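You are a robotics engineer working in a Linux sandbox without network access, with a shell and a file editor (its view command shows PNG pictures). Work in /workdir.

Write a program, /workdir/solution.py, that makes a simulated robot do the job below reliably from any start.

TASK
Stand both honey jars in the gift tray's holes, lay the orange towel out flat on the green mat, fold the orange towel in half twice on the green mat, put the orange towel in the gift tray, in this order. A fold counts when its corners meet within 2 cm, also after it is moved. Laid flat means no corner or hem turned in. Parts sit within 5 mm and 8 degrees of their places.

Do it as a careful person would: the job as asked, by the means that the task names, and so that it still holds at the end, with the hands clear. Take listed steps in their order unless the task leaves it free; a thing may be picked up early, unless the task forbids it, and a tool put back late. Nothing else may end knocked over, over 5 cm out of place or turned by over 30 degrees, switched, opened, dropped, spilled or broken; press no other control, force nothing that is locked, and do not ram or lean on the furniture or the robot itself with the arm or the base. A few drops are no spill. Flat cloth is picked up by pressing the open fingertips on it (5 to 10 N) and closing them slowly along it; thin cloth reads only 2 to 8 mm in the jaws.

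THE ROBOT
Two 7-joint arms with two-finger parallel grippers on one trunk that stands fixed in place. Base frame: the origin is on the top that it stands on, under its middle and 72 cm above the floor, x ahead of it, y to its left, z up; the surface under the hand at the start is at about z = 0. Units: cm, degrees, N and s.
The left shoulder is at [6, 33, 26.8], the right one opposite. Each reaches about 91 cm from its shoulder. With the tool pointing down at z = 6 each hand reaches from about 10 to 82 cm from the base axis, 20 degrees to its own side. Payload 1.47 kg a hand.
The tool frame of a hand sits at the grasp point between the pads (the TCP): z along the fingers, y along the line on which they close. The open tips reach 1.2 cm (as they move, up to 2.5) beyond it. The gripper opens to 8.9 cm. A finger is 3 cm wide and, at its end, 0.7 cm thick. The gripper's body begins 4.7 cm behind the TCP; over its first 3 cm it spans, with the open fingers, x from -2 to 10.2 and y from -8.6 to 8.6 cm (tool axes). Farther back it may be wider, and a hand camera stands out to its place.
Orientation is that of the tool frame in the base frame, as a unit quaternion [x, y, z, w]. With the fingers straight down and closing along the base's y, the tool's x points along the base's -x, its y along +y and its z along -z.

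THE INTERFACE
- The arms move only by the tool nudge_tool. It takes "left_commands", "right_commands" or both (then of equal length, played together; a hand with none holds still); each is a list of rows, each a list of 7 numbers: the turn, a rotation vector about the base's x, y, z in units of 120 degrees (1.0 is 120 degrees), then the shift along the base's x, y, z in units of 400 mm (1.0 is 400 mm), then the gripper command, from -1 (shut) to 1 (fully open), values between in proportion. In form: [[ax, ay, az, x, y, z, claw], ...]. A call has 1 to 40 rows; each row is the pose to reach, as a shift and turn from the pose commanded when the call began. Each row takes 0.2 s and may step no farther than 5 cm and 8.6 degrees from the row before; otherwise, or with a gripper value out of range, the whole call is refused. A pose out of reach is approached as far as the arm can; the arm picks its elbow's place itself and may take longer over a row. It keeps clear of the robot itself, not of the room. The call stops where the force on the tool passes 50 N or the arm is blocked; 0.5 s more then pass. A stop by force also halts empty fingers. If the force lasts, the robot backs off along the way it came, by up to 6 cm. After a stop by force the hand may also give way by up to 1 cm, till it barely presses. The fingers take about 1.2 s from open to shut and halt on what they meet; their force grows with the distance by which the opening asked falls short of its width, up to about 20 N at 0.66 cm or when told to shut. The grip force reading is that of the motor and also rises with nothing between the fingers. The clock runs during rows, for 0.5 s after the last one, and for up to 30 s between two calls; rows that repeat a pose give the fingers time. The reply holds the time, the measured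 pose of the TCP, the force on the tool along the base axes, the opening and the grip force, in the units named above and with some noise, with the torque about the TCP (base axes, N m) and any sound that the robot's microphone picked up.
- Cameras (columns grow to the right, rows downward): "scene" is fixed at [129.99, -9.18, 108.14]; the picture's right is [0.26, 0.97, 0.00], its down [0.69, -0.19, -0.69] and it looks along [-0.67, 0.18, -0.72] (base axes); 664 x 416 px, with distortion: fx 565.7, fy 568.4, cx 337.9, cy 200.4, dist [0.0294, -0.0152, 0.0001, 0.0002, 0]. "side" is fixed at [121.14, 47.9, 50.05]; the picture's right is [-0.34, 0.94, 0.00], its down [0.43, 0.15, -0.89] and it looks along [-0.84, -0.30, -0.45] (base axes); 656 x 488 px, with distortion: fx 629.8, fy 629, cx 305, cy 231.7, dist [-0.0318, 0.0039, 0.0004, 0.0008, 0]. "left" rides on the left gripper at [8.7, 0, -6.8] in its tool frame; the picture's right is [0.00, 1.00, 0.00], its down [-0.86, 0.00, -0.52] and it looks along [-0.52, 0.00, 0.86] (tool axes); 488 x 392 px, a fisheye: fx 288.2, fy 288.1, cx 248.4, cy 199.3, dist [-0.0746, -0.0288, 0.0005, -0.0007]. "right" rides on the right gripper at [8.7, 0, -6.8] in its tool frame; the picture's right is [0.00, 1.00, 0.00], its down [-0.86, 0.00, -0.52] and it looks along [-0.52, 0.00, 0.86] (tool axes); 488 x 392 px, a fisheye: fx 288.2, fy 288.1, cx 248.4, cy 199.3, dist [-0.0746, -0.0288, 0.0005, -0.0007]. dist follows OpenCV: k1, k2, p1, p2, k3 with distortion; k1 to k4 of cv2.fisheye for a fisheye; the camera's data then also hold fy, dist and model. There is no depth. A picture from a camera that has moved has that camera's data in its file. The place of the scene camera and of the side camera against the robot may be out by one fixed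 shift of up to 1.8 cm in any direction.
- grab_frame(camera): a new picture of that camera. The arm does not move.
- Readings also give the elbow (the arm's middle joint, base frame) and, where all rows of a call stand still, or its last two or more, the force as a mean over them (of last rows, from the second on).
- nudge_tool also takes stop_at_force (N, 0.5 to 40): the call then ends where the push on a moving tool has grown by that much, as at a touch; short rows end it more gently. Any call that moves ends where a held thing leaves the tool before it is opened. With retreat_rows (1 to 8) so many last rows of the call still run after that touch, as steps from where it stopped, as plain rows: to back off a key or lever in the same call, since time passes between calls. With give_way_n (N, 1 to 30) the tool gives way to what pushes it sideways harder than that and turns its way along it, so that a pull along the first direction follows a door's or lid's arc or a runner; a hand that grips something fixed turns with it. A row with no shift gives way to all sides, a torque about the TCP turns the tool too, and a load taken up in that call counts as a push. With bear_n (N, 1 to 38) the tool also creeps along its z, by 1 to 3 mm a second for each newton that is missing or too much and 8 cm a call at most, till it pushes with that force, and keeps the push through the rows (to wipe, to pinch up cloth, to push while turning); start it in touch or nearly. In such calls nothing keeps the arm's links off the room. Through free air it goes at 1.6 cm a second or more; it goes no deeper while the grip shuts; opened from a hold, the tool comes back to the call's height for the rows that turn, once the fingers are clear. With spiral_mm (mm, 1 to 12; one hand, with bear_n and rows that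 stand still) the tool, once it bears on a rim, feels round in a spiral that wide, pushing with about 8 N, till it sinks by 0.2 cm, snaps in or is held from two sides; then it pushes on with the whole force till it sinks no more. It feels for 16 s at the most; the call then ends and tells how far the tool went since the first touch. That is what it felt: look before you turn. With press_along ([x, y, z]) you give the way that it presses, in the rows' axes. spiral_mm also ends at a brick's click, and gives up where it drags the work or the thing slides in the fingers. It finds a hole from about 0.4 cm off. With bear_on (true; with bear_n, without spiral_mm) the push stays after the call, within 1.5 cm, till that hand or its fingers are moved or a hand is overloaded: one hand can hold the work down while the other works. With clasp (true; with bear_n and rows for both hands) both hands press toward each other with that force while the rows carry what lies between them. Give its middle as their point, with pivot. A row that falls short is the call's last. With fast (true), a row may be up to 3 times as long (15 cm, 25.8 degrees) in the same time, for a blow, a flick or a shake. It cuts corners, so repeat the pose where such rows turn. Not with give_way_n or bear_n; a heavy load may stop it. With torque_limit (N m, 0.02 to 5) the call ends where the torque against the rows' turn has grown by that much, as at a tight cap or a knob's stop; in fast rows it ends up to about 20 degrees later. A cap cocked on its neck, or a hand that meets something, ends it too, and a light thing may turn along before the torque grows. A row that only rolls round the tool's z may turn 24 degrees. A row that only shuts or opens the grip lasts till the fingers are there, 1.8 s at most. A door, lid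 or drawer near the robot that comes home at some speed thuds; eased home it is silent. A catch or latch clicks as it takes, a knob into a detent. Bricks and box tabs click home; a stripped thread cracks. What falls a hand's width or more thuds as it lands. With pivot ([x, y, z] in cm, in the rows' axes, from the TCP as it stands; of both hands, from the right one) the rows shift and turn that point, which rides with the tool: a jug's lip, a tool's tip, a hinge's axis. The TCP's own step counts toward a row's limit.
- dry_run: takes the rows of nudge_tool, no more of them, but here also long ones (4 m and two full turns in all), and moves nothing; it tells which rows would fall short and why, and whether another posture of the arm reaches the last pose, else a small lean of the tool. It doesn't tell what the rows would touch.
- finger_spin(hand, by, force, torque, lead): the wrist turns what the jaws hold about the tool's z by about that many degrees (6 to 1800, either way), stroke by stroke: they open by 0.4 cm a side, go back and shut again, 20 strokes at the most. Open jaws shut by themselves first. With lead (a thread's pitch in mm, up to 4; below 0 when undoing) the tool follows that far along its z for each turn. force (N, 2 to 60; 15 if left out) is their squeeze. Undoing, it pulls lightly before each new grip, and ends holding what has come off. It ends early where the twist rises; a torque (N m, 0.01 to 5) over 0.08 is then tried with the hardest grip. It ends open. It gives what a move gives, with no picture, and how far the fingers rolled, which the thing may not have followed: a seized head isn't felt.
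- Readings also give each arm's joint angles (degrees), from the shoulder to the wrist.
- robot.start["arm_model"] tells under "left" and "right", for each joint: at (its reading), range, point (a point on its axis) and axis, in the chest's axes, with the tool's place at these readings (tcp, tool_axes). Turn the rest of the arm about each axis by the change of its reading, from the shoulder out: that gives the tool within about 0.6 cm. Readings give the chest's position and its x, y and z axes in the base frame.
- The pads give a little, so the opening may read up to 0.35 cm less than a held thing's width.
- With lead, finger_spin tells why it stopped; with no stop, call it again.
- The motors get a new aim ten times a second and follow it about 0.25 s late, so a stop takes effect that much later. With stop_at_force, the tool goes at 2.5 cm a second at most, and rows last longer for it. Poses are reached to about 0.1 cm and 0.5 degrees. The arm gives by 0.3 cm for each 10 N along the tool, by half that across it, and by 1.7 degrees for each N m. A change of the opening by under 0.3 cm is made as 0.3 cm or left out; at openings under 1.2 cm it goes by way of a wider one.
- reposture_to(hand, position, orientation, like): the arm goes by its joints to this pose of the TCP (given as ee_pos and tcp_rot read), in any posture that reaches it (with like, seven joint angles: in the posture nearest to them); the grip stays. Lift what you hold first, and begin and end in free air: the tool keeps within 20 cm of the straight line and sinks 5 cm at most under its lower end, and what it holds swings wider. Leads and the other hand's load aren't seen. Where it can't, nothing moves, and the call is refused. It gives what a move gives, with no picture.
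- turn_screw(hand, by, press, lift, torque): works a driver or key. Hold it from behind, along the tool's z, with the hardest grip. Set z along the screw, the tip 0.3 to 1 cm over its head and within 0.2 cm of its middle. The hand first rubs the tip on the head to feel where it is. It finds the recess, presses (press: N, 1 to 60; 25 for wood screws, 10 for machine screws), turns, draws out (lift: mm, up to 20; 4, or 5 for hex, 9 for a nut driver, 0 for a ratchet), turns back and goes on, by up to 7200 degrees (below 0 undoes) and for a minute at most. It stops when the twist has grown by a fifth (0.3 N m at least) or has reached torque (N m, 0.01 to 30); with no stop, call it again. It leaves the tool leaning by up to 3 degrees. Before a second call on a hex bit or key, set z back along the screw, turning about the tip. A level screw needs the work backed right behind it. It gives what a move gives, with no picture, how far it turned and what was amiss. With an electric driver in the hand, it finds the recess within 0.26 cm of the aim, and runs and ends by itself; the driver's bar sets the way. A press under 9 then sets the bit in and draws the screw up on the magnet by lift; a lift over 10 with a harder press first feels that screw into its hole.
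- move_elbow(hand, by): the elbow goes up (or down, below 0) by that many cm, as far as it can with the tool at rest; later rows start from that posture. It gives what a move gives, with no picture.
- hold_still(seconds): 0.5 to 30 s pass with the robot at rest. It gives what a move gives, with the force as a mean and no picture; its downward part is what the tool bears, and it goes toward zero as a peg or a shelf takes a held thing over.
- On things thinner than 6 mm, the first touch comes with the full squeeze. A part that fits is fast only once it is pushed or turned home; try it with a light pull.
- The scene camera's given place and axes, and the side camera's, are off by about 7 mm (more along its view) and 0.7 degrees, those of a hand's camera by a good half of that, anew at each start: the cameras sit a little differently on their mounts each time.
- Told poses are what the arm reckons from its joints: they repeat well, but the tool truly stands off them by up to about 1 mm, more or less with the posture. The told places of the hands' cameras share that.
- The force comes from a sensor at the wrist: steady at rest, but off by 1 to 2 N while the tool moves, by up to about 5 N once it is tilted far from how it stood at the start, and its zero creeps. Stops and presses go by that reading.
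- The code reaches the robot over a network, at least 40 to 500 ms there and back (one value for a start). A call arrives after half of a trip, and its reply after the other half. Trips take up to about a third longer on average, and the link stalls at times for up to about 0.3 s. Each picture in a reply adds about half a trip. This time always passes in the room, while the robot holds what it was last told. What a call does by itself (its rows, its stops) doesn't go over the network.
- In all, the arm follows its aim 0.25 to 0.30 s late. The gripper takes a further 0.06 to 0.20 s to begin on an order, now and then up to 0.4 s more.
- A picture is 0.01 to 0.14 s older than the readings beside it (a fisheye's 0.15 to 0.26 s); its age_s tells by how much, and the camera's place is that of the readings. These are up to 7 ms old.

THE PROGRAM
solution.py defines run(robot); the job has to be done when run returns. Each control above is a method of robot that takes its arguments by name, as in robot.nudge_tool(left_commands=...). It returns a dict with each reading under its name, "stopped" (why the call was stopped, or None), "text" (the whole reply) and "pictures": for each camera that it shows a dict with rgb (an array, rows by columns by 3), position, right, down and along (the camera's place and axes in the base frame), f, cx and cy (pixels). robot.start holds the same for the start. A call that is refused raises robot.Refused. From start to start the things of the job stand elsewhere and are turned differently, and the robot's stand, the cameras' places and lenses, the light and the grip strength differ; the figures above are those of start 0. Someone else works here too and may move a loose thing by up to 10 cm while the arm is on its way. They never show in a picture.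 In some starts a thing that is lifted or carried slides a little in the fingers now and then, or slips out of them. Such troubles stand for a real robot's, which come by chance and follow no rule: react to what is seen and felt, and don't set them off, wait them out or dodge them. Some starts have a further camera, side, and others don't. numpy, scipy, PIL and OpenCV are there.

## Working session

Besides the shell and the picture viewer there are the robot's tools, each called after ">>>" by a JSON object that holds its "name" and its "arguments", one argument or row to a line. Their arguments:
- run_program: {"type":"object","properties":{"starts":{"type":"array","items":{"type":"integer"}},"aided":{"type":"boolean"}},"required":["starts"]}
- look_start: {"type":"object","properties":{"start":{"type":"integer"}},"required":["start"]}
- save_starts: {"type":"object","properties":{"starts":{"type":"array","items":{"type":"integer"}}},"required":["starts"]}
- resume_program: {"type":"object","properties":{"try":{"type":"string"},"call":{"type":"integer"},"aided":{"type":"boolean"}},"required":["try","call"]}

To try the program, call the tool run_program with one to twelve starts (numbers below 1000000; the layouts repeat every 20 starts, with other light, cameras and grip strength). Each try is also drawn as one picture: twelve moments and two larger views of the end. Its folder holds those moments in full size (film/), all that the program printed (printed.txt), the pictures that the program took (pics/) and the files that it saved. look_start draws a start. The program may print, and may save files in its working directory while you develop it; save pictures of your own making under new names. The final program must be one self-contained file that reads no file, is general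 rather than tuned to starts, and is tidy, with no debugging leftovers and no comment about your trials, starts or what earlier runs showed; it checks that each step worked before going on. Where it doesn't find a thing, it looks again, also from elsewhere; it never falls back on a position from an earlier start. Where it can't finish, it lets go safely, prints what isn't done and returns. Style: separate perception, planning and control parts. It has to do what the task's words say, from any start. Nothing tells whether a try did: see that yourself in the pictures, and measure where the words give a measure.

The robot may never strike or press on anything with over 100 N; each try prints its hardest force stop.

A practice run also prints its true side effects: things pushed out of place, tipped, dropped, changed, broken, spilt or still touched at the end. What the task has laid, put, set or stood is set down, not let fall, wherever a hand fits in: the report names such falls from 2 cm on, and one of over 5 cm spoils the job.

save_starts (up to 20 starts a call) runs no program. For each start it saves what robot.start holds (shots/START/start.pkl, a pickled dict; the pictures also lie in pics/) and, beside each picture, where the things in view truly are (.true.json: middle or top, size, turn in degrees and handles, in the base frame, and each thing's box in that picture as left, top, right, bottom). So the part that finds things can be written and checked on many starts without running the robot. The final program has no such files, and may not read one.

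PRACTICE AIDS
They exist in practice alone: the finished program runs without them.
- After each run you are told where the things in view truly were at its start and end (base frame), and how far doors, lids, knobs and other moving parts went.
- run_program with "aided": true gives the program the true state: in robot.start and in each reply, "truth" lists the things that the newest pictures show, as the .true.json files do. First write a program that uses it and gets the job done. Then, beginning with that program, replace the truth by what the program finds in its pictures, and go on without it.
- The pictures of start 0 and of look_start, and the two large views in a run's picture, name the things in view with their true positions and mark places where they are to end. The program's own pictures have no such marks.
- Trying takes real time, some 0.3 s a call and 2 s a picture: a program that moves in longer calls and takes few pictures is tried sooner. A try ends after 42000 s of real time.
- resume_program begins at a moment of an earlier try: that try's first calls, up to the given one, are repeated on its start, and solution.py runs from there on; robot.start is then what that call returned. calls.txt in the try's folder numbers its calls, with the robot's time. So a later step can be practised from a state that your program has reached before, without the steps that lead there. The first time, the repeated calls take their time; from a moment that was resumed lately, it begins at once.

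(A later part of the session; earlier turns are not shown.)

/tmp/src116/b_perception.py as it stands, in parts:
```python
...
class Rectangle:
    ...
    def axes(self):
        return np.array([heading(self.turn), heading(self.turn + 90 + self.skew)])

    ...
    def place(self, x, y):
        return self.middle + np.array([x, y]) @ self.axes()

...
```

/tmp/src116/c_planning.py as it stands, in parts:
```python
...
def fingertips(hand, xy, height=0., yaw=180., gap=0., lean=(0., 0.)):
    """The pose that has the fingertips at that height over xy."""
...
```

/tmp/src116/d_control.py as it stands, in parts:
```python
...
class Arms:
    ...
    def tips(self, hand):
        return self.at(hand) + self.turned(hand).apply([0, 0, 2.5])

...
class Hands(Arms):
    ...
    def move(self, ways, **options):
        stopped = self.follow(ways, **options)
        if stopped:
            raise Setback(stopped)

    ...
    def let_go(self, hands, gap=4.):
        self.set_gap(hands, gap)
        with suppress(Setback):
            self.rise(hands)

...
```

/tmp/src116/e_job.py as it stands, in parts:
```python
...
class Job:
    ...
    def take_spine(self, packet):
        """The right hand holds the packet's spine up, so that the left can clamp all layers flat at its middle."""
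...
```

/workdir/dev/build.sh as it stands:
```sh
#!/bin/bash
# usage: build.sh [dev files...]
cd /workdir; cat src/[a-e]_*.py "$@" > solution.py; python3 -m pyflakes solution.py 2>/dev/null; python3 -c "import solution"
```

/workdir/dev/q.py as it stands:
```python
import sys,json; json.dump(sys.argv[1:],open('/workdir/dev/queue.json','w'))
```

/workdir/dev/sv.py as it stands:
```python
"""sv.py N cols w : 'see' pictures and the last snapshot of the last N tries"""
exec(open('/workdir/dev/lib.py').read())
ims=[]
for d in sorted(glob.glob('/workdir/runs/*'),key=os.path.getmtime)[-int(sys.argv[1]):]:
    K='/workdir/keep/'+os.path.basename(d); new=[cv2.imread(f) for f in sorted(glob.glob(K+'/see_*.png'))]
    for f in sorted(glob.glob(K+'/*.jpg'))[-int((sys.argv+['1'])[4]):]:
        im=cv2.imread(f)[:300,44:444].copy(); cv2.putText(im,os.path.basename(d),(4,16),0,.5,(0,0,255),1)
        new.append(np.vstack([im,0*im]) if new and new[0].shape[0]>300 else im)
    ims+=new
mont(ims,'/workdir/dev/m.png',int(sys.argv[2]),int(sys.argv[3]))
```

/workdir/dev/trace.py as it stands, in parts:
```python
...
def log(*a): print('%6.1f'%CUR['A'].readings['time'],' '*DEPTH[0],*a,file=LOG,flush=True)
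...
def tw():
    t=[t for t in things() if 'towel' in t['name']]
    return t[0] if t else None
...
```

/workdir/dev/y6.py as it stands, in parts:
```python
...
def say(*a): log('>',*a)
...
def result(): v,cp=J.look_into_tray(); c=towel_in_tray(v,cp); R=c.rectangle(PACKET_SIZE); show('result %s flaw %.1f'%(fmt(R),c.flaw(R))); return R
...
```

>>> {"name": "resume_program", "arguments": {
  "try": "117_start167",
  "call": 213,
  "aided": true
}}

```text
start 167: the program ran to its end; ended at 639 s after 44 calls; force stops 0; side effects: none; picture: runs/118_start167/film.png
truly, at the start (base frame, cm): little honey jar middle [20.7, 20.6, 3.8], turned 114.0 degrees; little honey jar middle [23.7, 31.7, 3.8], turned 69.0 degrees; orange towel middle [29.5, -17.0, 2.1], its own corners [[18.7, -26.2, 0.6], [20.3, -17.8, 0.1], [41.4, -11.7, 0.7], [25.2, -21.2, 5.6]], 20% lying open; green mat top [20.0, 15.5, 0.0], turned 90.0 degrees; gift tray top [27.5, 53.0, 0.5], turned 90.0 degrees; gift tray middle [24.0, 53.0, 1.8], turned 90.0 degrees
truly, at the end (base frame, cm): little honey jar middle [9.9, 60.1, 4.3], turned -124.0 degrees; little honey jar middle [9.8, 45.9, 4.3], turned 132.0 degrees; orange towel middle [27.9, 53.7, 0.9], its own corners [[17.6, 46.4, 0.6], [17.8, 46.5, 1.6], [17.7, 45.9, 1.4], [17.3, 46.1, 0.8]], 26% lying open; green mat top [20.0, 15.5, 0.0], turned 90.0 degrees; gift tray top [27.5, 53.0, 0.5], turned 90.0 degrees; gift tray middle [24.0, 53.0, 1.8], turned 90.0 degrees
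```

```bash
cd /workdir; cat runs/118_start167/log.txt | grep '>' | cut -c1-200; python3 dev/sv.py 1 5 300
```

```text
 577.3  > begin spread 0.9 at [20.4 -1.4] [[0.0,0.4,0.1],[0.2,0.4,1.0],[0.2,-0.2,0.8],[0.0,0.0,0.4]] w 8.84 8.88
 598.9  > up spread 1.0 at [24.1  4.8] [[0.1,0.4,0.1],[0.5,0.4,1.0],[0.3,-0.1,0.9],[0.0,0.0,0.4]] w 8.84 0.56
 617.1  > clamp spread 1.0 at [24.1  4.8] [[0.1,0.4,0.1],[0.5,0.4,1.0],[0.3,-0.2,0.9],[0.0,0.0,0.4]] w 0.40 0.56
 621.6  > released spread 1.0 at [24.1  5. ] [[0.0,0.4,0.1],[0.4,0.3,1.0],[0.2,-0.1,0.9],[0.0,0.0,0.4]] w 0.36 4.00
 626.7  > way1 spread 1.0 at [17.2 24.3] [[0.1,0.4,0.1],[0.4,0.3,1.0],[0.3,-0.2,0.9],[0.0,0.0,0.4]] w 0.36 4.00
 628.4  > way2 spread 0.8 at [17.8 34.6] [[0.2,0.5,0.1],[0.4,0.1,0.6],[0.2,-0.2,0.4],[0.0,0.0,0.3]] w 0.36 4.00
 630.0  > way3 spread 0.9 at [18.9 38.4] [[0.1,0.5,0.1],[0.5,-0.1,0.7],[0.4,-0.3,0.3],[0.0,0.0,0.1]] w 0.36 4.00
 631.4  > way4 spread 0.8 at [17.2 42.4] [[0.3,0.2,3.7],[0.5,0.2,4.4],[0.3,-0.2,4.4],[0.0,0.0,4.2]] w 0.36 4.00
 632.9  > way5 spread 1.0 at [17.4 45.1] [[0.2,0.3,0.6],[0.5,0.2,1.6],[0.3,-0.2,1.4],[0.0,0.0,0.9]] w 0.36 4.00
 634.2  > way6 spread 1.0 at [17.3 46.1] [[0.3,0.3,0.6],[0.5,0.3,1.6],[0.4,-0.2,1.4],[0.0,0.0,0.9]] w 0.36 4.00
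 639.2  > result R([28.4 53.8] -0.2 [21. 16.] 1.3) flaw 0.5 spread 1.0 at [17.3 46.1] [[0.3,0.3,0.6],[0.5,0.4,1.6],[0.4,-0.2,1.4],[0.0,0.0,0.8]] w 8.88 4.00
```

View /workdir/dev/m.png

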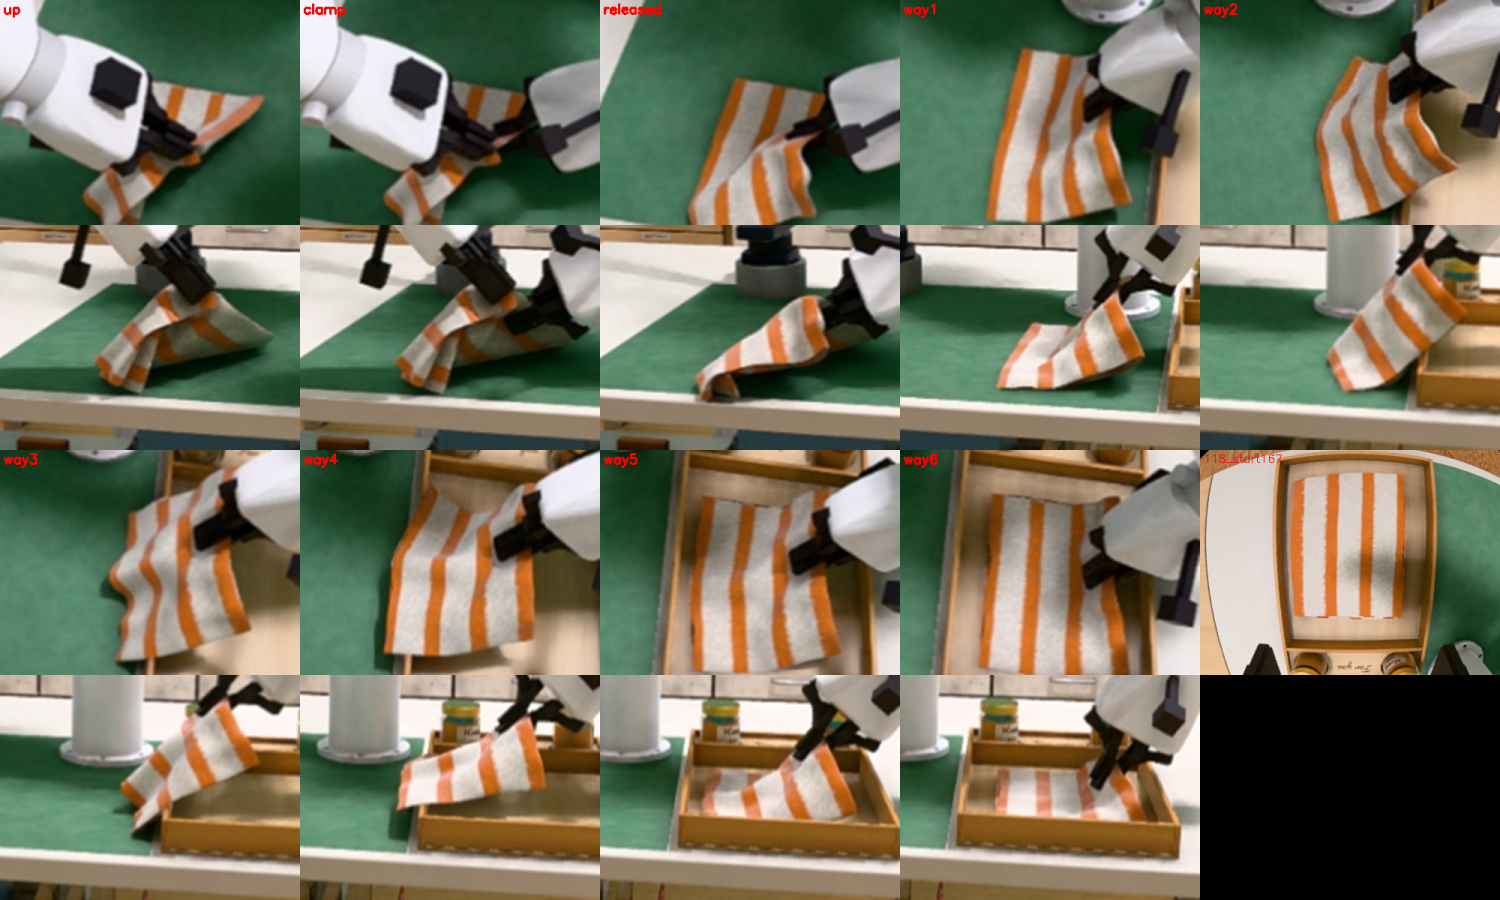

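```bash
cd /workdir; cat >> dev/y6.py <<'E'
def wings(tag):
    K=np.array(tw()['corners'])-H.tips('left'); say(tag,'wings',*[k for k in sorted(K,key=lambda k:-k[1])[:2]],'top',tw()['top_z'])
def rim_way(tilts=(14,12,13,16,16,14,9),xs=(.3,)*6,yaw=185.5):
    def way(held,cp):
        pts=[(held+[1.,3.],5.,40.)]+[(cp.place(x,y),h,r) for x,(y,h,r) in zip(xs,((-19.6,5,35),(-13.6,9,38),(-7.6,10,45),(-2.6,8,45),(1.8,5,40),(4.2,1.8,27)))]
        return [fingertips('left',xy,h,cp.turn+yaw,lean=np.array([t,-r])@cp.axes()) for (xy,h,r),t in zip(pts,tilts)]
    return way
def try_pack(way=None,stops=()):
    J.take_spine(P); wings('clamped'); W=(way or over_the_rim)(H.tips('left')[:2],CP); first=0
    for k in (*stops,len(W)-1):
        H.move({'left':W[first:k+1]},step=2.); first=k+1; wings('way%d'%k)
    H.let_go(['left'],3.); result(); say(tw()['corners'],tw()['top_z'],tw()['centre'],CP.middle)
E
dev/build.sh dev/trace.py dev/y6.py; python3 dev/q.py "begin();try_pack(None,(3,))" "begin();try_pack(rim_way((14,16,22,28,28,28,14)),(3,))" "begin();try_pack(rim_way(xs=(.3,.3,.3,1.5,2.,.0)),(3,))"
```

```text
(no output)
```

>>> {"name": "resume_program", "arguments": {
  "try": "117_start167",
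  "call": 213,
  "aided": true
}}

```text
start 167: the program ran to its end; ended at 635 s after 22 calls; force stops 0; side effects: none; picture: runs/119_start167/film.png
truly, at the start (base frame, cm): little honey jar middle [20.7, 20.6, 3.8], turned 114.0 degrees; little honey jar middle [23.7, 31.7, 3.8], turned 69.0 degrees; orange towel middle [29.5, -17.0, 2.1], its own corners [[18.7, -26.2, 0.6], [20.3, -17.8, 0.1], [41.4, -11.7, 0.7], [25.2, -21.2, 5.6]], 20% lying open; green mat top [20.0, 15.5, 0.0], turned 90.0 degrees; gift tray top [27.5, 53.0, 0.5], turned 90.0 degrees; gift tray middle [24.0, 53.0, 1.8], turned 90.0 degrees
truly, at the end (base frame, cm): little honey jar middle [9.9, 60.1, 4.3], turned -124.0 degrees; little honey jar middle [9.8, 45.9, 4.3], turned 132.0 degrees; orange towel middle [27.2, 53.8, 1.1], its own corners [[16.3, 47.7, 0.6], [16.7, 47.6, 1.5], [16.1, 46.9, 1.3], [16.1, 47.2, 0.9]], 24% lying open; green mat top [20.0, 15.5, 0.0], turned 90.0 degrees; gift tray top [27.5, 53.0, 0.5], turned 90.0 degrees; gift tray middle [24.0, 53.0, 1.8], turned 90.0 degrees
```

>>> {"name": "resume_program", "arguments": {
  "try": "117_start167",
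  "call": 213,
  "aided": true
}}

```text
start 167: the program ran to its end; ended at 626 s after 22 calls; force stops 0; side effects: none; picture: runs/120_start167/film.png
truly, at the start (base frame, cm): little honey jar middle [20.7, 20.6, 3.8], turned 114.0 degrees; little honey jar middle [23.7, 31.7, 3.8], turned 69.0 degrees; orange towel middle [29.5, -17.0, 2.1], its own corners [[18.7, -26.2, 0.6], [20.3, -17.8, 0.1], [41.4, -11.7, 0.7], [25.2, -21.2, 5.6]], 20% lying open; green mat top [20.0, 15.5, 0.0], turned 90.0 degrees; gift tray top [27.5, 53.0, 0.5], turned 90.0 degrees; gift tray middle [24.0, 53.0, 1.8], turned 90.0 degrees
truly, at the end (base frame, cm): little honey jar middle [9.9, 60.1, 4.3], turned -124.0 degrees; little honey jar middle [9.8, 45.9, 4.3], turned 132.0 degrees; orange towel middle [27.3, 53.8, 1.4], its own corners [[17.6, 46.7, 0.6], [17.9, 46.3, 1.5], [17.7, 45.8, 1.4], [17.6, 46.1, 0.9]], 23% lying open; green mat top [20.0, 15.5, 0.0], turned 90.0 degrees; gift tray top [27.5, 53.0, 0.5], turned 90.0 degrees; gift tray middle [24.0, 53.0, 1.8], turned 90.0 degrees
```

>>> {"name": "resume_program", "arguments": {
  "try": "117_start167",
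  "call": 213,
  "aided": true
}}

```text
start 167: the program ran to its end; ended at 636 s after 22 calls; force stops 0; side effects: none; picture: runs/121_start167/film.png
truly, at the start (base frame, cm): little honey jar middle [20.7, 20.6, 3.8], turned 114.0 degrees; little honey jar middle [23.7, 31.7, 3.8], turned 69.0 degrees; orange towel middle [29.5, -17.0, 2.1], its own corners [[18.7, -26.2, 0.6], [20.3, -17.8, 0.1], [41.4, -11.7, 0.7], [25.2, -21.2, 5.6]], 20% lying open; green mat top [20.0, 15.5, 0.0], turned 90.0 degrees; gift tray top [27.5, 53.0, 0.5], turned 90.0 degrees; gift tray middle [24.0, 53.0, 1.8], turned 90.0 degrees
truly, at the end (base frame, cm): little honey jar middle [9.9, 60.1, 4.3], turned -124.0 degrees; little honey jar middle [9.8, 45.9, 4.3], turned 132.0 degrees; orange towel middle [28.2, 53.6, 0.9], its own corners [[18.2, 45.7, 0.6], [18.8, 45.6, 1.7], [18.7, 45.2, 1.5], [18.0, 45.4, 0.8]], 26% lying open; green mat top [20.0, 15.5, 0.0], turned 90.0 degrees; gift tray top [27.5, 53.0, 0.5], turned 90.0 degrees; gift tray middle [24.0, 53.0, 1.8], turned 90.0 degrees
```

```bash
cd /workdir; for d in $(ls -dtr runs/* | tail -3); do echo $d; grep '>' $d/log.txt | cut -c9-200; done; python3 dev/sv.py 3 3 400
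```

```text
runs/119_start167
> begin spread 0.9 at [20.4 -1.4] [[0.0,0.4,0.1],[0.2,0.4,1.0],[0.2,-0.2,0.8],[0.0,0.0,0.4]] w 8.84 8.88
> clamped wings [-8.3  6.4 -2.9] [ 6.   5.5 -2.6] top 8.9
> way3 wings [ 5.3  5.1 -5.3] [-9.8  4.4  1. ] top 13.6
> way6 wings [6.9 3.  0.3] [-10.1   2.8   2.5] top 6.5
> result R([27.5 53.9] -5.5 [20.8 16. ] 2.5) flaw 1.9 spread 1.1 at [16.1 47.2] [[0.2,0.5,0.6],[0.6,0.4,1.5],[0.0,-0.3,1.3],[0.0,0.0,0.9]] w 8.84 3.96
> [[37.6, 45.1, 0.8], [34.9, 60.6, 3.0], [17.7, 62.6, 1.5], [16.1, 46.9, 1.3]] 4.2 [27.2, 53.8, 1.1] [27.5 53.1]
runs/120_start167
> begin spread 0.9 at [20.4 -1.4] [[0.0,0.4,0.1],[0.2,0.4,1.0],[0.2,-0.2,0.8],[0.0,0.0,0.4]] w 8.84 8.88
> clamped wings [-8.2  6.9 -2.9] [8.3 4.5 0.3] top 9.0
> way3 wings [ 6.2  6.6 -2.5] [-10.7   3.2  -0.7] top 14.1
> way6 wings [5.4 3.9 0.8] [-10.5   2.4   2.8] top 6.3
> result R([27.2 53.9] -0.2 [19.  16.2] 4.7) flaw 1.4 spread 1.2 at [17.6 46.1] [[0.0,0.6,0.6],[0.3,0.2,1.5],[0.1,-0.3,1.4],[0.0,0.0,0.9]] w 8.84 3.96
> [[17.7, 45.8, 1.4], [38.3, 46.7, 0.7], [34.2, 60.4, 3.5], [17.9, 62.1, 1.7]] 5.1 [27.3, 53.8, 1.4] [27.5 53.1]
runs/121_start167
> begin spread 0.9 at [20.4 -1.4] [[0.0,0.4,0.1],[0.2,0.4,1.0],[0.2,-0.2,0.8],[0.0,0.0,0.4]] w 8.84 8.88
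> clamped wings [-8.3  5.8 -3.2] [ 7.2  5.5 -0.5] top 9.1
> way3 wings [ 7.1  6.5 -3.2] [-9.6  3.6  0.8] top 13.3
> way6 wings [ 9.1  5.2 -1.4] [-9.8  2.1  2.6] top 5.8
> result R([28.6 53.9] 4.2 [21.1 15.8] 1.6) flaw 0.6 spread 1.3 at [18.  45.4] [[0.2,0.3,0.6],[0.8,0.2,1.7],[0.7,-0.2,1.5],[0.0,0.0,0.8]] w 8.88 4.04
> [[18.0, 45.4, 0.8], [40.2, 47.1, 1.2], [37.7, 62.5, 0.6], [17.7, 61.3, 1.5]] 2.5 [28.2, 53.6, 0.9] [27.5 53.1]
```

```bash
cd /workdir; A="begin();try_pack(rim_way((14,12,13,16,14,12,18),(.3,.3,.3,1.3,1.6,-.4),183.),(3,))"; python3 dev/q.py "$A" "$A" "$A" "$A"
```

```text
(no output)
```

>>> {"name": "resume_program", "arguments": {
  "try": "117_start167",
  "call": 213,
  "aided": true
}}

```text
start 167: the program ran to its end; ended at 627 s after 22 calls; force stops 0; side effects: none; picture: runs/122_start167/film.png
truly, at the start (base frame, cm): little honey jar middle [20.7, 20.6, 3.8], turned 114.0 degrees; little honey jar middle [23.7, 31.7, 3.8], turned 69.0 degrees; orange towel middle [29.5, -17.0, 2.1], its own corners [[18.7, -26.2, 0.6], [20.3, -17.8, 0.1], [41.4, -11.7, 0.7], [25.2, -21.2, 5.6]], 20% lying open; green mat top [20.0, 15.5, 0.0], turned 90.0 degrees; gift tray top [27.5, 53.0, 0.5], turned 90.0 degrees; gift tray middle [24.0, 53.0, 1.8], turned 90.0 degrees
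truly, at the end (base frame, cm): little honey jar middle [9.9, 60.1, 4.3], turned -124.0 degrees; little honey jar middle [9.8, 45.9, 4.3], turned 132.0 degrees; orange towel middle [27.9, 54.0, 0.9], its own corners [[18.2, 45.9, 0.6], [18.4, 45.7, 1.4], [18.4, 45.2, 1.2], [18.2, 45.6, 0.9]], 26% lying open; green mat top [20.0, 15.5, 0.0], turned 90.0 degrees; gift tray top [27.5, 53.0, 0.5], turned 90.0 degrees; gift tray middle [24.0, 53.0, 1.8], turned 90.0 degrees
```

>>> {"name": "resume_program", "arguments": {
  "try": "117_start167",
  "call": 213,
  "aided": true
}}

```text
start 167: the program ran to its end; ended at 626 s after 22 calls; force stops 0; side effects: none; picture: runs/123_start167/film.png
truly, at the start (base frame, cm): little honey jar middle [20.7, 20.6, 3.8], turned 114.0 degrees; little honey jar middle [23.7, 31.7, 3.8], turned 69.0 degrees; orange towel middle [29.5, -17.0, 2.1], its own corners [[18.7, -26.2, 0.6], [20.3, -17.8, 0.1], [41.4, -11.7, 0.7], [25.2, -21.2, 5.6]], 20% lying open; green mat top [20.0, 15.5, 0.0], turned 90.0 degrees; gift tray top [27.5, 53.0, 0.5], turned 90.0 degrees; gift tray middle [24.0, 53.0, 1.8], turned 90.0 degrees
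truly, at the end (base frame, cm): little honey jar middle [9.9, 60.1, 4.3], turned -124.0 degrees; little honey jar middle [9.8, 45.9, 4.3], turned 132.0 degrees; orange towel middle [27.7, 53.4, 1.2], its own corners [[18.4, 45.3, 0.6], [18.8, 45.3, 1.6], [18.6, 44.7, 1.5], [18.3, 44.9, 0.8]], 24% lying open; green mat top [20.0, 15.5, 0.0], turned 90.0 degrees; gift tray top [27.5, 53.0, 0.5], turned 90.0 degrees; gift tray middle [24.0, 53.0, 1.8], turned 90.0 degrees
```

>>> {"name": "resume_program", "arguments": {
  "try": "117_start167",
  "call": 213,
  "aided": true
}}

```text
start 167: the program ran to its end; ended at 635 s after 22 calls; force stops 0; side effects: none; picture: runs/124_start167/film.png
truly, at the start (base frame, cm): little honey jar middle [20.7, 20.6, 3.8], turned 114.0 degrees; little honey jar middle [23.7, 31.7, 3.8], turned 69.0 degrees; orange towel middle [29.5, -17.0, 2.1], its own corners [[18.7, -26.2, 0.6], [20.3, -17.8, 0.1], [41.4, -11.7, 0.7], [25.2, -21.2, 5.6]], 20% lying open; green mat top [20.0, 15.5, 0.0], turned 90.0 degrees; gift tray top [27.5, 53.0, 0.5], turned 90.0 degrees; gift tray middle [24.0, 53.0, 1.8], turned 90.0 degrees
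truly, at the end (base frame, cm): little honey jar middle [9.9, 60.1, 4.3], turned -124.0 degrees; little honey jar middle [9.8, 45.9, 4.3], turned 132.0 degrees; orange towel middle [27.8, 53.0, 1.5], its own corners [[19.2, 44.9, 0.6], [19.4, 44.7, 1.6], [19.4, 44.4, 1.4], [19.2, 44.5, 0.9]], 22% lying open; green mat top [20.0, 15.5, 0.0], turned 90.0 degrees; gift tray top [27.5, 53.0, 0.5], turned 90.0 degrees; gift tray middle [24.0, 53.0, 1.8], turned 90.0 degrees
```

>>> {"name": "resume_program", "arguments": {
  "try": "117_start167",
  "call": 213,
  "aided": true
}}

```text
start 167: the program ran to its end; ended at 626 s after 22 calls; force stops 0; side effects: none; picture: runs/125_start167/film.png
truly, at the start (base frame, cm): little honey jar middle [20.7, 20.6, 3.8], turned 114.0 degrees; little honey jar middle [23.7, 31.7, 3.8], turned 69.0 degrees; orange towel middle [29.5, -17.0, 2.1], its own corners [[18.7, -26.2, 0.6], [20.3, -17.8, 0.1], [41.4, -11.7, 0.7], [25.2, -21.2, 5.6]], 20% lying open; green mat top [20.0, 15.5, 0.0], turned 90.0 degrees; gift tray top [27.5, 53.0, 0.5], turned 90.0 degrees; gift tray middle [24.0, 53.0, 1.8], turned 90.0 degrees
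truly, at the end (base frame, cm): little honey jar middle [9.9, 60.1, 4.3], turned -124.0 degrees; little honey jar middle [9.8, 45.9, 4.3], turned 132.0 degrees; orange towel middle [27.7, 54.2, 0.9], its own corners [[18.0, 46.1, 0.6], [18.6, 45.8, 1.6], [18.3, 45.4, 1.4], [17.9, 45.6, 0.8]], 26% lying open; green mat top [20.0, 15.5, 0.0], turned 90.0 degrees; gift tray top [27.5, 53.0, 0.5], turned 90.0 degrees; gift tray middle [24.0, 53.0, 1.8], turned 90.0 degrees
```

```bash
cd /workdir; for d in $(ls -dtr runs/* | tail -4); do echo $d; grep '>' $d/log.txt | grep -v begin| cut -c9-130; done; python3 dev/sv.py 7 4 350
```

```text
runs/122_start167
> clamped wings [-7.4  7.  -3.6] [7.3 5.6 0.4] top 9.3
> way3 wings [ 8.5  6.2 -1.7] [-9.5  4.6  0.8] top 13.7
> way6 wings [9.4 5.5 0.4] [-9.9  2.9  1.8] top 6.0
> result R([28.3 54.2] 5.6 [21. 16.] 1.2) flaw 0.6 spread 0.9 at [18.2 45.6] [[0.0,0.3,0.6],[0.2,0.1,1.4],[0.2,-0.4,1.2],[
> [[18.4, 45.2, 1.2], [39.8, 47.5, 1.2], [37.6, 63.0, 0.6], [17.1, 61.4, 1.6]] 2.0 [27.9, 54.0, 0.9] [27.5 53.1]
runs/123_start167
> clamped wings [-8.3  5.8 -3.7] [ 7.6  4.6 -1.9] top 8.6
> way3 wings [ 3.7  5.1 -5.9] [-9.6  3.9  0.1] top 13.5
> way6 wings [-10.    2.9   0.6] [6.7 2.7 0.4] top 6.0
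> result R([27.9 53.6] 4.7 [19.9 16.1] 2.3) flaw 2.2 spread 1.1 at [18.3 44.9] [[0.1,0.4,0.6],[0.5,0.4,1.6],[0.3,-0.2,1.5]
> [[18.3, 44.9, 0.8], [38.9, 46.8, 0.7], [33.0, 61.4, 3.9], [17.3, 61.0, 1.3]] 4.4 [27.7, 53.4, 1.2] [27.5 53.1]
runs/124_start167
> clamped wings [ 5.1  6.1 -4. ] [-7.7  5.4 -3.6] top 8.7
> way3 wings [ 3.8  3.7 -6.7] [-9.3  3.6  0.1] top 13.3
> way6 wings [-9.6  2.4  0.8] [ 5.2  2.3 -0.2] top 5.7
> result R([28.1 53.3] 5.8 [19. 16.] 2.5) flaw 3.2 spread 1.0 at [19.2 44.5] [[0.0,0.4,0.6],[0.2,0.2,1.6],[0.2,-0.1,1.4],[
> [[19.2, 44.5, 0.9], [39.9, 47.4, 0.6], [32.0, 59.9, 1.8], [17.6, 60.4, 1.6]] 4.6 [27.8, 53.0, 1.5] [27.5 53.1]
runs/125_start167
> clamped wings [-8.1  6.8 -3.4] [8.1 4.9 0.2] top 9.4
> way3 wings [ 7.9  6.5 -1.7] [-9.7  4.4  0.9] top 13.8
> way6 wings [ 8.3  5.5 -0.5] [-10.2   2.9   1.8] top 6.4
> result R([28.1 54.4] 5.8 [20.9 16. ] 1.3) flaw 0.8 spread 1.2 at [17.9 45.6] [[0.1,0.5,0.6],[0.7,0.2,1.6],[0.4,-0.2,1.4]
> [[17.9, 45.6, 0.8], [39.7, 47.8, 1.2], [37.2, 63.2, 0.6], [17.0, 61.5, 1.6]] 2.2 [27.7, 54.2, 0.9] [27.5 53.1]
```

View /workdir/dev/m.png

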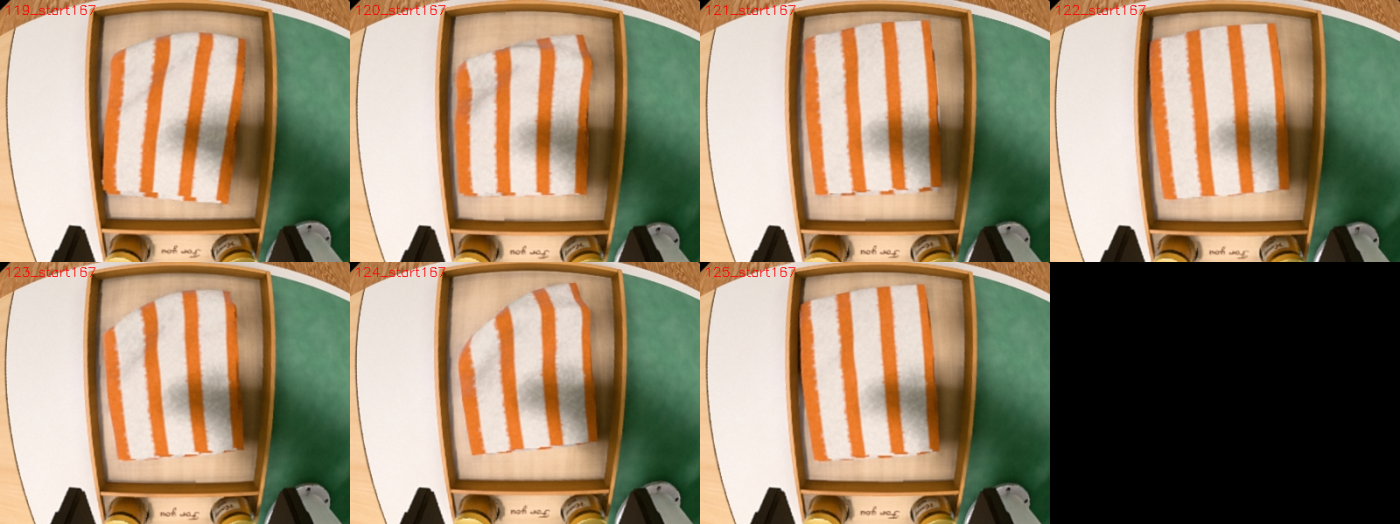

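```bash
cd /workdir; cat >> dev/y6.py <<'E'
def way2(rows,yaw=185.5):
    def way(held,cp):
        return [fingertips('left',held+[1.,3.],5.,cp.turn+yaw,lean=np.array([14,-40])@cp.axes())]+[fingertips('left',cp.place(x,y),h,cp.turn+yaw,lean=np.array([t,-r])@cp.axes()) for x,y,h,t,r in rows]
    return way
E
dev/build.sh dev/trace.py dev/y6.py; A="begin();try_pack(way2([(.3,-19.6,5,12,35),(1,-13.6,9,16,38),(2,-7.6,10,22,45),(2.5,-.5,7.5,25,43),(-3,2.6,2.2,25,30),(.3,4,1.8,18,27)]),(3,5))"; python3 dev/q.py "$A" "$A" "$A" "$A"
cat > dev/last.sh <<'E'
#!/bin/bash
cd /workdir; for d in $(ls -dtr runs/* | tail -$1); do echo $d; grep '>' $d/log.txt | grep -v begin| cut -c11-${2:-130}; done; python3 dev/sv.py $1 4 350; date
E
chmod +x dev/last.sh
```

```text
(no output)
```

>>> {"name": "resume_program", "arguments": {
  "try": "117_start167",
  "call": 213,
  "aided": true
}}

```text
start 167: the program ran to its end; ended at 639 s after 23 calls; force stops 0; side effects: none; picture: runs/126_start167/film.png
truly, at the start (base frame, cm): little honey jar middle [20.7, 20.6, 3.8], turned 114.0 degrees; little honey jar middle [23.7, 31.7, 3.8], turned 69.0 degrees; orange towel middle [29.5, -17.0, 2.1], its own corners [[18.7, -26.2, 0.6], [20.3, -17.8, 0.1], [41.4, -11.7, 0.7], [25.2, -21.2, 5.6]], 20% lying open; green mat top [20.0, 15.5, 0.0], turned 90.0 degrees; gift tray top [27.5, 53.0, 0.5], turned 90.0 degrees; gift tray middle [24.0, 53.0, 1.8], turned 90.0 degrees
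truly, at the end (base frame, cm): little honey jar middle [9.9, 60.1, 4.3], turned -124.0 degrees; little honey jar middle [9.8, 45.9, 4.3], turned 132.0 degrees; orange towel middle [28.3, 53.7, 1.0], its own corners [[18.7, 45.4, 0.6], [19.5, 44.9, 1.6], [19.5, 44.7, 1.5], [18.9, 45.0, 0.8]], 26% lying open; green mat top [20.0, 15.5, 0.0], turned 90.0 degrees; gift tray top [27.5, 53.0, 0.5], turned 90.0 degrees; gift tray middle [24.0, 53.0, 1.8], turned 90.0 degrees
```

>>> {"name": "resume_program", "arguments": {
  "try": "117_start167",
  "call": 213,
  "aided": true
}}

```text
start 167: the program ran to its end; ended at 627 s after 23 calls; force stops 0; side effects: none; picture: runs/127_start167/film.png
truly, at the start (base frame, cm): little honey jar middle [20.7, 20.6, 3.8], turned 114.0 degrees; little honey jar middle [23.7, 31.7, 3.8], turned 69.0 degrees; orange towel middle [29.5, -17.0, 2.1], its own corners [[18.7, -26.2, 0.6], [20.3, -17.8, 0.1], [41.4, -11.7, 0.7], [25.2, -21.2, 5.6]], 20% lying open; green mat top [20.0, 15.5, 0.0], turned 90.0 degrees; gift tray top [27.5, 53.0, 0.5], turned 90.0 degrees; gift tray middle [24.0, 53.0, 1.8], turned 90.0 degrees
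truly, at the end (base frame, cm): little honey jar middle [9.9, 60.1, 4.3], turned -124.0 degrees; little honey jar middle [9.8, 45.9, 4.3], turned 132.0 degrees; orange towel middle [27.9, 53.9, 1.1], its own corners [[18.6, 46.0, 0.6], [19.1, 45.5, 1.7], [19.2, 45.2, 1.7], [18.8, 45.4, 0.9]], 25% lying open; green mat top [20.0, 15.5, 0.0], turned 90.0 degrees; gift tray top [27.5, 53.0, 0.5], turned 90.0 degrees; gift tray middle [24.0, 53.0, 1.8], turned 90.0 degrees
```

>>> {"name": "resume_program", "arguments": {
  "try": "117_start167",
  "call": 213,
  "aided": true
}}

```text
start 167: the program ran to its end; ended at 636 s after 23 calls; force stops 0; side effects: none; picture: runs/128_start167/film.png
truly, at the start (base frame, cm): little honey jar middle [20.7, 20.6, 3.8], turned 114.0 degrees; little honey jar middle [23.7, 31.7, 3.8], turned 69.0 degrees; orange towel middle [29.5, -17.0, 2.1], its own corners [[18.7, -26.2, 0.6], [20.3, -17.8, 0.1], [41.4, -11.7, 0.7], [25.2, -21.2, 5.6]], 20% lying open; green mat top [20.0, 15.5, 0.0], turned 90.0 degrees; gift tray top [27.5, 53.0, 0.5], turned 90.0 degrees; gift tray middle [24.0, 53.0, 1.8], turned 90.0 degrees
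truly, at the end (base frame, cm): little honey jar middle [9.9, 60.1, 4.3], turned -124.0 degrees; little honey jar middle [9.8, 45.9, 4.3], turned 132.0 degrees; orange towel middle [28.1, 53.1, 1.5], its own corners [[19.3, 45.1, 0.6], [19.7, 44.7, 1.7], [19.9, 44.5, 1.7], [19.3, 44.7, 0.8]], 23% lying open; green mat top [20.0, 15.5, 0.0], turned 90.0 degrees; gift tray top [27.5, 53.0, 0.5], turned 90.0 degrees; gift tray middle [24.0, 53.0, 1.8], turned 90.0 degrees
```

>>> {"name": "resume_program", "arguments": {
  "try": "117_start167",
  "call": 213,
  "aided": true
}}

```text
start 167: the program ran to its end; ended at 628 s after 23 calls; force stops 0; side effects: none; picture: runs/129_start167/film.png
truly, at the start (base frame, cm): little honey jar middle [20.7, 20.6, 3.8], turned 114.0 degrees; little honey jar middle [23.7, 31.7, 3.8], turned 69.0 degrees; orange towel middle [29.5, -17.0, 2.1], its own corners [[18.7, -26.2, 0.6], [20.3, -17.8, 0.1], [41.4, -11.7, 0.7], [25.2, -21.2, 5.6]], 20% lying open; green mat top [20.0, 15.5, 0.0], turned 90.0 degrees; gift tray top [27.5, 53.0, 0.5], turned 90.0 degrees; gift tray middle [24.0, 53.0, 1.8], turned 90.0 degrees
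truly, at the end (base frame, cm): little honey jar middle [9.9, 60.1, 4.3], turned -124.0 degrees; little honey jar middle [9.8, 45.9, 4.3], turned 132.0 degrees; orange towel middle [27.8, 53.9, 1.0], its own corners [[17.8, 46.5, 0.6], [18.2, 46.0, 1.6], [17.9, 45.6, 1.5], [17.7, 45.9, 0.9]], 25% lying open; green mat top [20.0, 15.5, 0.0], turned 90.0 degrees; gift tray top [27.5, 53.0, 0.5], turned 90.0 degrees; gift tray middle [24.0, 53.0, 1.8], turned 90.0 degrees
```

```bash
cd /workdir; dev/last.sh 4
```

```text
runs/126_start167
clamped wings [-8.1  5.9 -3.5] [8.1 4.7 0.2] top 9.2
way3 wings [ 5.7  6.9 -3.1] [-9.8  3.2 -0.4] top 13.6
way5 wings [ 6.8  7.3 -0.5] [-10.3   1.    0.2] top 6.6
way6 wings [ 8.2  5.7 -1. ] [-10.1   2.4   1.5] top 5.9
result R([28.7 53.9] 7.6 [20.8 15.9] 0.8) flaw 1.4 spread 1.4 at [18.9 45. ] [[-0.2,0.4,0.6],[0.6,-0.1,1.6],[0.6,-0.3,1.
[[18.9, 45.0, 0.8], [40.7, 47.7, 0.9], [36.2, 62.8, 0.6], [17.5, 60.6, 1.8]] 3.2 [28.3, 53.7, 1.0] [27.5 53.1]
runs/127_start167
clamped wings [-8.   6.7 -3.5] [7.9 5.  0. ] top 9.4
way3 wings [ 7.6  6.8 -1.6] [-10.    3.8   0.2] top 13.9
way5 wings [7.7 7.  0.6] [-10.4   1.2   0.5] top 6.8
way6 wings [ 8.9  5.3 -0. ] [-10.3   2.6   1.7] top 6.2
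result R([28.3 54.1] 6.2 [20.1 16.2] 0.7) flaw 0.7 spread 1.5 at [18.8 45.4] [[-0.2,0.6,0.6],[0.3,0.1,1.7],[0.4,-0.2,1.7
[[18.8, 45.4, 0.9], [39.5, 47.3, 0.8], [37.2, 62.8, 0.6], [17.6, 61.2, 1.8]] 3.0 [27.9, 53.9, 1.1] [27.5 53.1]
runs/128_start167
clamped wings [-7.8  5.7 -3.3] [ 6.6  5.3 -3. ] top 8.9
way3 wings [-9.4  3.3 -0.6] [ 7.2  3.1 -6.5] top 13.5
way5 wings [ 9.1  4.8 -1.8] [-9.9  0.7  0.1] top 6.5
way6 wings [ 7.5  2.7 -1.8] [-9.8  2.1  1.8] top 6.1
result R([28.4 53.1] 5.9 [19.1 15.9] 2.5) flaw 1.9 spread 1.4 at [19.3 44.7] [[0.0,0.4,0.6],[0.4,0.0,1.7],[0.6,-0.2,1.7]
[[19.3, 44.7, 0.8], [40.4, 48.2, 0.9], [35.3, 59.9, 0.6], [17.9, 60.3, 1.8]] 5.9 [28.1, 53.1, 1.5] [27.5 53.1]
runs/129_start167
clamped wings [-8.2  6.9 -2.9] [8.2 4.6 0.4] top 9.0
way3 wings [ 6.8  6.2 -2.6] [-10.3   3.8  -0. ] top 13.9
way5 wings [ 7.1  7.  -0.1] [-10.9   1.2   0.7] top 6.9
way6 wings [ 8.4  5.1 -0.5] [-10.6   2.6   2.2] top 6.3
result R([28.1 54. ] 2.6 [20.7 16.1] 2.1) flaw 0.9 spread 1.3 at [17.7 45.9] [[0.1,0.6,0.6],[0.5,0.1,1.6],[0.2,-0.3,1.5]
[[17.9, 45.6, 1.5], [39.4, 46.7, 0.7], [36.8, 62.3, 0.9], [17.2, 61.3, 1.4]] 3.5 [27.8, 53.9, 1.0] [27.5 53.1]
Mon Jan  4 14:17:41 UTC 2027
```

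```bash
cd /workdir; cat >> dev/y6.py <<'E'
def way3(first,rows,yaw=183.):
    def way(held,cp):
        return [fingertips('left',xy,h,cp.turn+yaw,lean=np.array([t,-r])@cp.axes()) for xy,h,t,r in [(held+r[:2],*r[2:]) for r in first]+[(cp.place(*r[:2]),*r[2:]) for r in rows]]
    return way
E
dev/build.sh dev/trace.py dev/y6.py; A="begin();try_pack(way3([(2,1,8,20,45),(-5,4,1.6,20,30)],[(-1,-24,2,12,30),(-1,-19.6,5,12,35),(-.5,-13.6,9,13,38),(.3,-7.6,10,16,45),(1.2,-2.6,8,14,45),(1.5,1.6,5,12,40),(-.4,3.9,1.8,18,27)]),(1,5))"; python3 dev/q.py "$A" "$A" "$A" "$A"
```

```text
(no output)
```

>>> {"name": "resume_program", "arguments": {
  "try": "117_start167",
  "call": 213,
  "aided": true
}}

```text
start 167: the program ran to its end; ended at 615 s after 17 calls; force stops 0; side effects: gift towel is still touched; picture: runs/130_start167/film.png
truly, at the start (base frame, cm): little honey jar middle [20.7, 20.6, 3.8], turned 114.0 degrees; little honey jar middle [23.7, 31.7, 3.8], turned 69.0 degrees; orange towel middle [29.5, -17.0, 2.1], its own corners [[18.7, -26.2, 0.6], [20.3, -17.8, 0.1], [41.4, -11.7, 0.7], [25.2, -21.2, 5.6]], 20% lying open; green mat top [20.0, 15.5, 0.0], turned 90.0 degrees; gift tray top [27.5, 53.0, 0.5], turned 90.0 degrees; gift tray middle [24.0, 53.0, 1.8], turned 90.0 degrees
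truly, at the end (base frame, cm): little honey jar middle [9.9, 60.1, 4.3], turned -124.0 degrees; little honey jar middle [9.8, 45.9, 4.3], turned 132.0 degrees; orange towel middle [33.6, 14.2, 3.0], its own corners [[24.4, 7.9, 0.1], [24.8, 7.6, 1.0], [24.5, 7.2, 0.8], [24.4, 7.4, 0.4]], 18% lying open; green mat top [20.0, 15.5, 0.0], turned 90.0 degrees; gift tray top [27.5, 53.0, 0.5], turned 90.0 degrees; gift tray middle [24.0, 53.0, 1.8], turned 90.0 degrees; hive feeder middle [17.0, 28.2, -26.3], turned 90.0 degrees; entrance slide middle [22.2, 39.5, -29.1], turned 90.0 degrees
```

>>> {"name": "resume_program", "arguments": {
  "try": "117_start167",
  "call": 213,
  "aided": true
}}

```text
start 167: the program ran to its end; ended at 615 s after 17 calls; force stops 0; side effects: gift towel is still touched; picture: runs/131_start167/film.png
truly, at the start (base frame, cm): little honey jar middle [20.7, 20.6, 3.8], turned 114.0 degrees; little honey jar middle [23.7, 31.7, 3.8], turned 69.0 degrees; orange towel middle [29.5, -17.0, 2.1], its own corners [[18.7, -26.2, 0.6], [20.3, -17.8, 0.1], [41.4, -11.7, 0.7], [25.2, -21.2, 5.6]], 20% lying open; green mat top [20.0, 15.5, 0.0], turned 90.0 degrees; gift tray top [27.5, 53.0, 0.5], turned 90.0 degrees; gift tray middle [24.0, 53.0, 1.8], turned 90.0 degrees
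truly, at the end (base frame, cm): little honey jar middle [9.9, 60.1, 4.3], turned -124.0 degrees; little honey jar middle [9.8, 45.9, 4.3], turned 132.0 degrees; orange towel middle [33.6, 14.8, 3.5], its own corners [[24.4, 9.0, 0.1], [24.6, 8.7, 0.9], [24.5, 8.3, 0.7], [24.4, 8.5, 0.4]], 18% lying open; green mat top [20.0, 15.5, 0.0], turned 90.0 degrees; gift tray top [27.5, 53.0, 0.5], turned 90.0 degrees; gift tray middle [24.0, 53.0, 1.8], turned 90.0 degrees; hive feeder middle [17.0, 28.2, -26.3], turned 90.0 degrees; entrance slide middle [22.2, 39.5, -29.1], turned 90.0 degrees
```

>>> {"name": "resume_program", "arguments": {
  "try": "117_start167",
  "call": 213,
  "aided": true
}}

```text
start 167: the program ran to its end; ended at 624 s after 17 calls; force stops 0; side effects: gift towel is still touched; picture: runs/132_start167/film.png
truly, at the start (base frame, cm): little honey jar middle [20.7, 20.6, 3.8], turned 114.0 degrees; little honey jar middle [23.7, 31.7, 3.8], turned 69.0 degrees; orange towel middle [29.5, -17.0, 2.1], its own corners [[18.7, -26.2, 0.6], [20.3, -17.8, 0.1], [41.4, -11.7, 0.7], [25.2, -21.2, 5.6]], 20% lying open; green mat top [20.0, 15.5, 0.0], turned 90.0 degrees; gift tray top [27.5, 53.0, 0.5], turned 90.0 degrees; gift tray middle [24.0, 53.0, 1.8], turned 90.0 degrees
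truly, at the end (base frame, cm): little honey jar middle [9.9, 60.1, 4.3], turned -124.0 degrees; little honey jar middle [9.8, 45.9, 4.3], turned 132.0 degrees; orange towel middle [33.9, 14.5, 3.0], its own corners [[25.4, 8.4, 0.1], [25.6, 8.3, 1.0], [25.4, 7.8, 0.8], [25.3, 8.0, 0.4]], 18% lying open; green mat top [20.0, 15.5, 0.0], turned 90.0 degrees; gift tray top [27.5, 53.0, 0.5], turned 90.0 degrees; gift tray middle [24.0, 53.0, 1.8], turned 90.0 degrees; hive feeder middle [17.0, 28.2, -26.3], turned 90.0 degrees; entrance slide middle [22.2, 39.5, -29.1], turned 90.0 degrees
```

>>> {"name": "resume_program", "arguments": {
  "try": "117_start167",
  "call": 213,
  "aided": true
}}

```text
start 167: the program ran to its end; ended at 615 s after 17 calls; force stops 0; side effects: gift towel is still touched; picture: runs/133_start167/film.png
truly, at the start (base frame, cm): little honey jar middle [20.7, 20.6, 3.8], turned 114.0 degrees; little honey jar middle [23.7, 31.7, 3.8], turned 69.0 degrees; orange towel middle [29.5, -17.0, 2.1], its own corners [[18.7, -26.2, 0.6], [20.3, -17.8, 0.1], [41.4, -11.7, 0.7], [25.2, -21.2, 5.6]], 20% lying open; green mat top [20.0, 15.5, 0.0], turned 90.0 degrees; gift tray top [27.5, 53.0, 0.5], turned 90.0 degrees; gift tray middle [24.0, 53.0, 1.8], turned 90.0 degrees
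truly, at the end (base frame, cm): little honey jar middle [9.9, 60.1, 4.3], turned -124.0 degrees; little honey jar middle [9.8, 45.9, 4.3], turned 132.0 degrees; orange towel middle [33.2, 14.8, 3.3], its own corners [[23.8, 9.3, 0.1], [24.0, 9.1, 0.9], [23.9, 8.5, 0.8], [23.7, 8.8, 0.4]], 18% lying open; green mat top [20.0, 15.5, 0.0], turned 90.0 degrees; gift tray top [27.5, 53.0, 0.5], turned 90.0 degrees; gift tray middle [24.0, 53.0, 1.8], turned 90.0 degrees; hive feeder middle [17.0, 28.2, -26.3], turned 90.0 degrees; entrance slide middle [22.2, 39.5, -29.1], turned 90.0 degrees
```

```bash
cd /workdir; dev/last.sh 4 110
```

```text
runs/130_start167
clamped wings [-8.3  5.8 -3.9] [ 7.1  4.9 -2.4] top 8.6
!! fell short
runs/131_start167
clamped wings [-7.9  6.7 -3.4] [8. 5. 0.] top 9.5
!! fell short
runs/132_start167
clamped wings [-7.7  5.9 -3.3] [ 6.9  5.5 -3.2] top 8.9
!! fell short
runs/133_start167
clamped wings [-8.3  6.6 -2.8] [7.5 5.  0.3] top 9.0
!! fell short
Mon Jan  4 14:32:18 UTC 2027
```

```bash
cd /workdir; grep stop: runs/133_start167/log.txt | cut -c1-250; A="begin();try_pack(way3([(2.5,1,7,14,40),(-3.5,3,1.6,10,24)],[(-1,-24,2,10,26),(-1,-19.6,5,12,35),(-.5,-13.6,9,13,38),(.3,-7.6,10,16,45),(1.2,-2.6,8,14,45),(1.5,1.6,5,12,40),(-.4,3.9,1.8,18,27)]),(1,5))"; python3 dev/q.py "$A" "$A" "$A" "$A"
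```

```text
 615.2     stop: fell short l[32.3,18.2,8.7] w0.40 r[42.6,-5.7,22.2] w3.96 goal [ 27.3  19.8   4.3 182.5  19.7 -30.2   0. ] [ 25 -25  -8 175  96  28 -69]
```

>>> {"name": "resume_program", "arguments": {
  "try": "117_start167",
  "call": 213,
  "aided": true
}}

```text
start 167: the program ran to its end; ended at 617 s after 18 calls; force stops 0; side effects: gift towel is still touched; picture: runs/134_start167/film.png
truly, at the start (base frame, cm): little honey jar middle [20.7, 20.6, 3.8], turned 114.0 degrees; little honey jar middle [23.7, 31.7, 3.8], turned 69.0 degrees; orange towel middle [29.5, -17.0, 2.1], its own corners [[18.7, -26.2, 0.6], [20.3, -17.8, 0.1], [41.4, -11.7, 0.7], [25.2, -21.2, 5.6]], 20% lying open; green mat top [20.0, 15.5, 0.0], turned 90.0 degrees; gift tray top [27.5, 53.0, 0.5], turned 90.0 degrees; gift tray middle [24.0, 53.0, 1.8], turned 90.0 degrees
truly, at the end (base frame, cm): little honey jar middle [9.9, 60.1, 4.3], turned -124.0 degrees; little honey jar middle [9.8, 45.9, 4.3], turned 132.0 degrees; orange towel middle [30.0, 14.8, 1.3], its own corners [[20.7, 7.1, 0.1], [20.8, 6.9, 1.0], [20.8, 6.4, 0.8], [20.7, 6.6, 0.4]], 22% lying open; green mat top [20.0, 15.5, 0.0], turned 90.0 degrees; gift tray top [27.5, 53.0, 0.5], turned 90.0 degrees; gift tray middle [24.0, 53.0, 1.8], turned 90.0 degrees; hive feeder middle [17.0, 28.2, -26.3], turned 90.0 degrees; entrance slide middle [22.2, 39.5, -29.1], turned 90.0 degrees; vent slide middle [14.2, 39.5, -28.6], turned 90.0 degrees; feed hole cork middle [16.5, -1.0, -30.0], turned 90.0 degrees; wax frame middle [0.0, 24.0, -26.4], turned 90.0 degrees; wax frame middle [0.0, 28.5, -26.4], turned 90.0 degrees; hive board middle [8.5, 7.0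, -30.9], turned 90.0 degrees; wax frame middle [0.0, 33.0, -26.4], turned 90.0 degrees; mating hive middle [0.8, 7.0, -24.8], turned 90.0 degrees
```

```bash
cd /workdir; dev/last.sh 1 110
```

```text
runs/134_start167
clamped wings [-7.9  6.7 -3.4] [ 7.8  5.1 -0.1] top 9.5
way1 wings [8.8 6.2 0.4] [-10.    1.9   3. ] top 6.1
!! fell short
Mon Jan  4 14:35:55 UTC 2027
```

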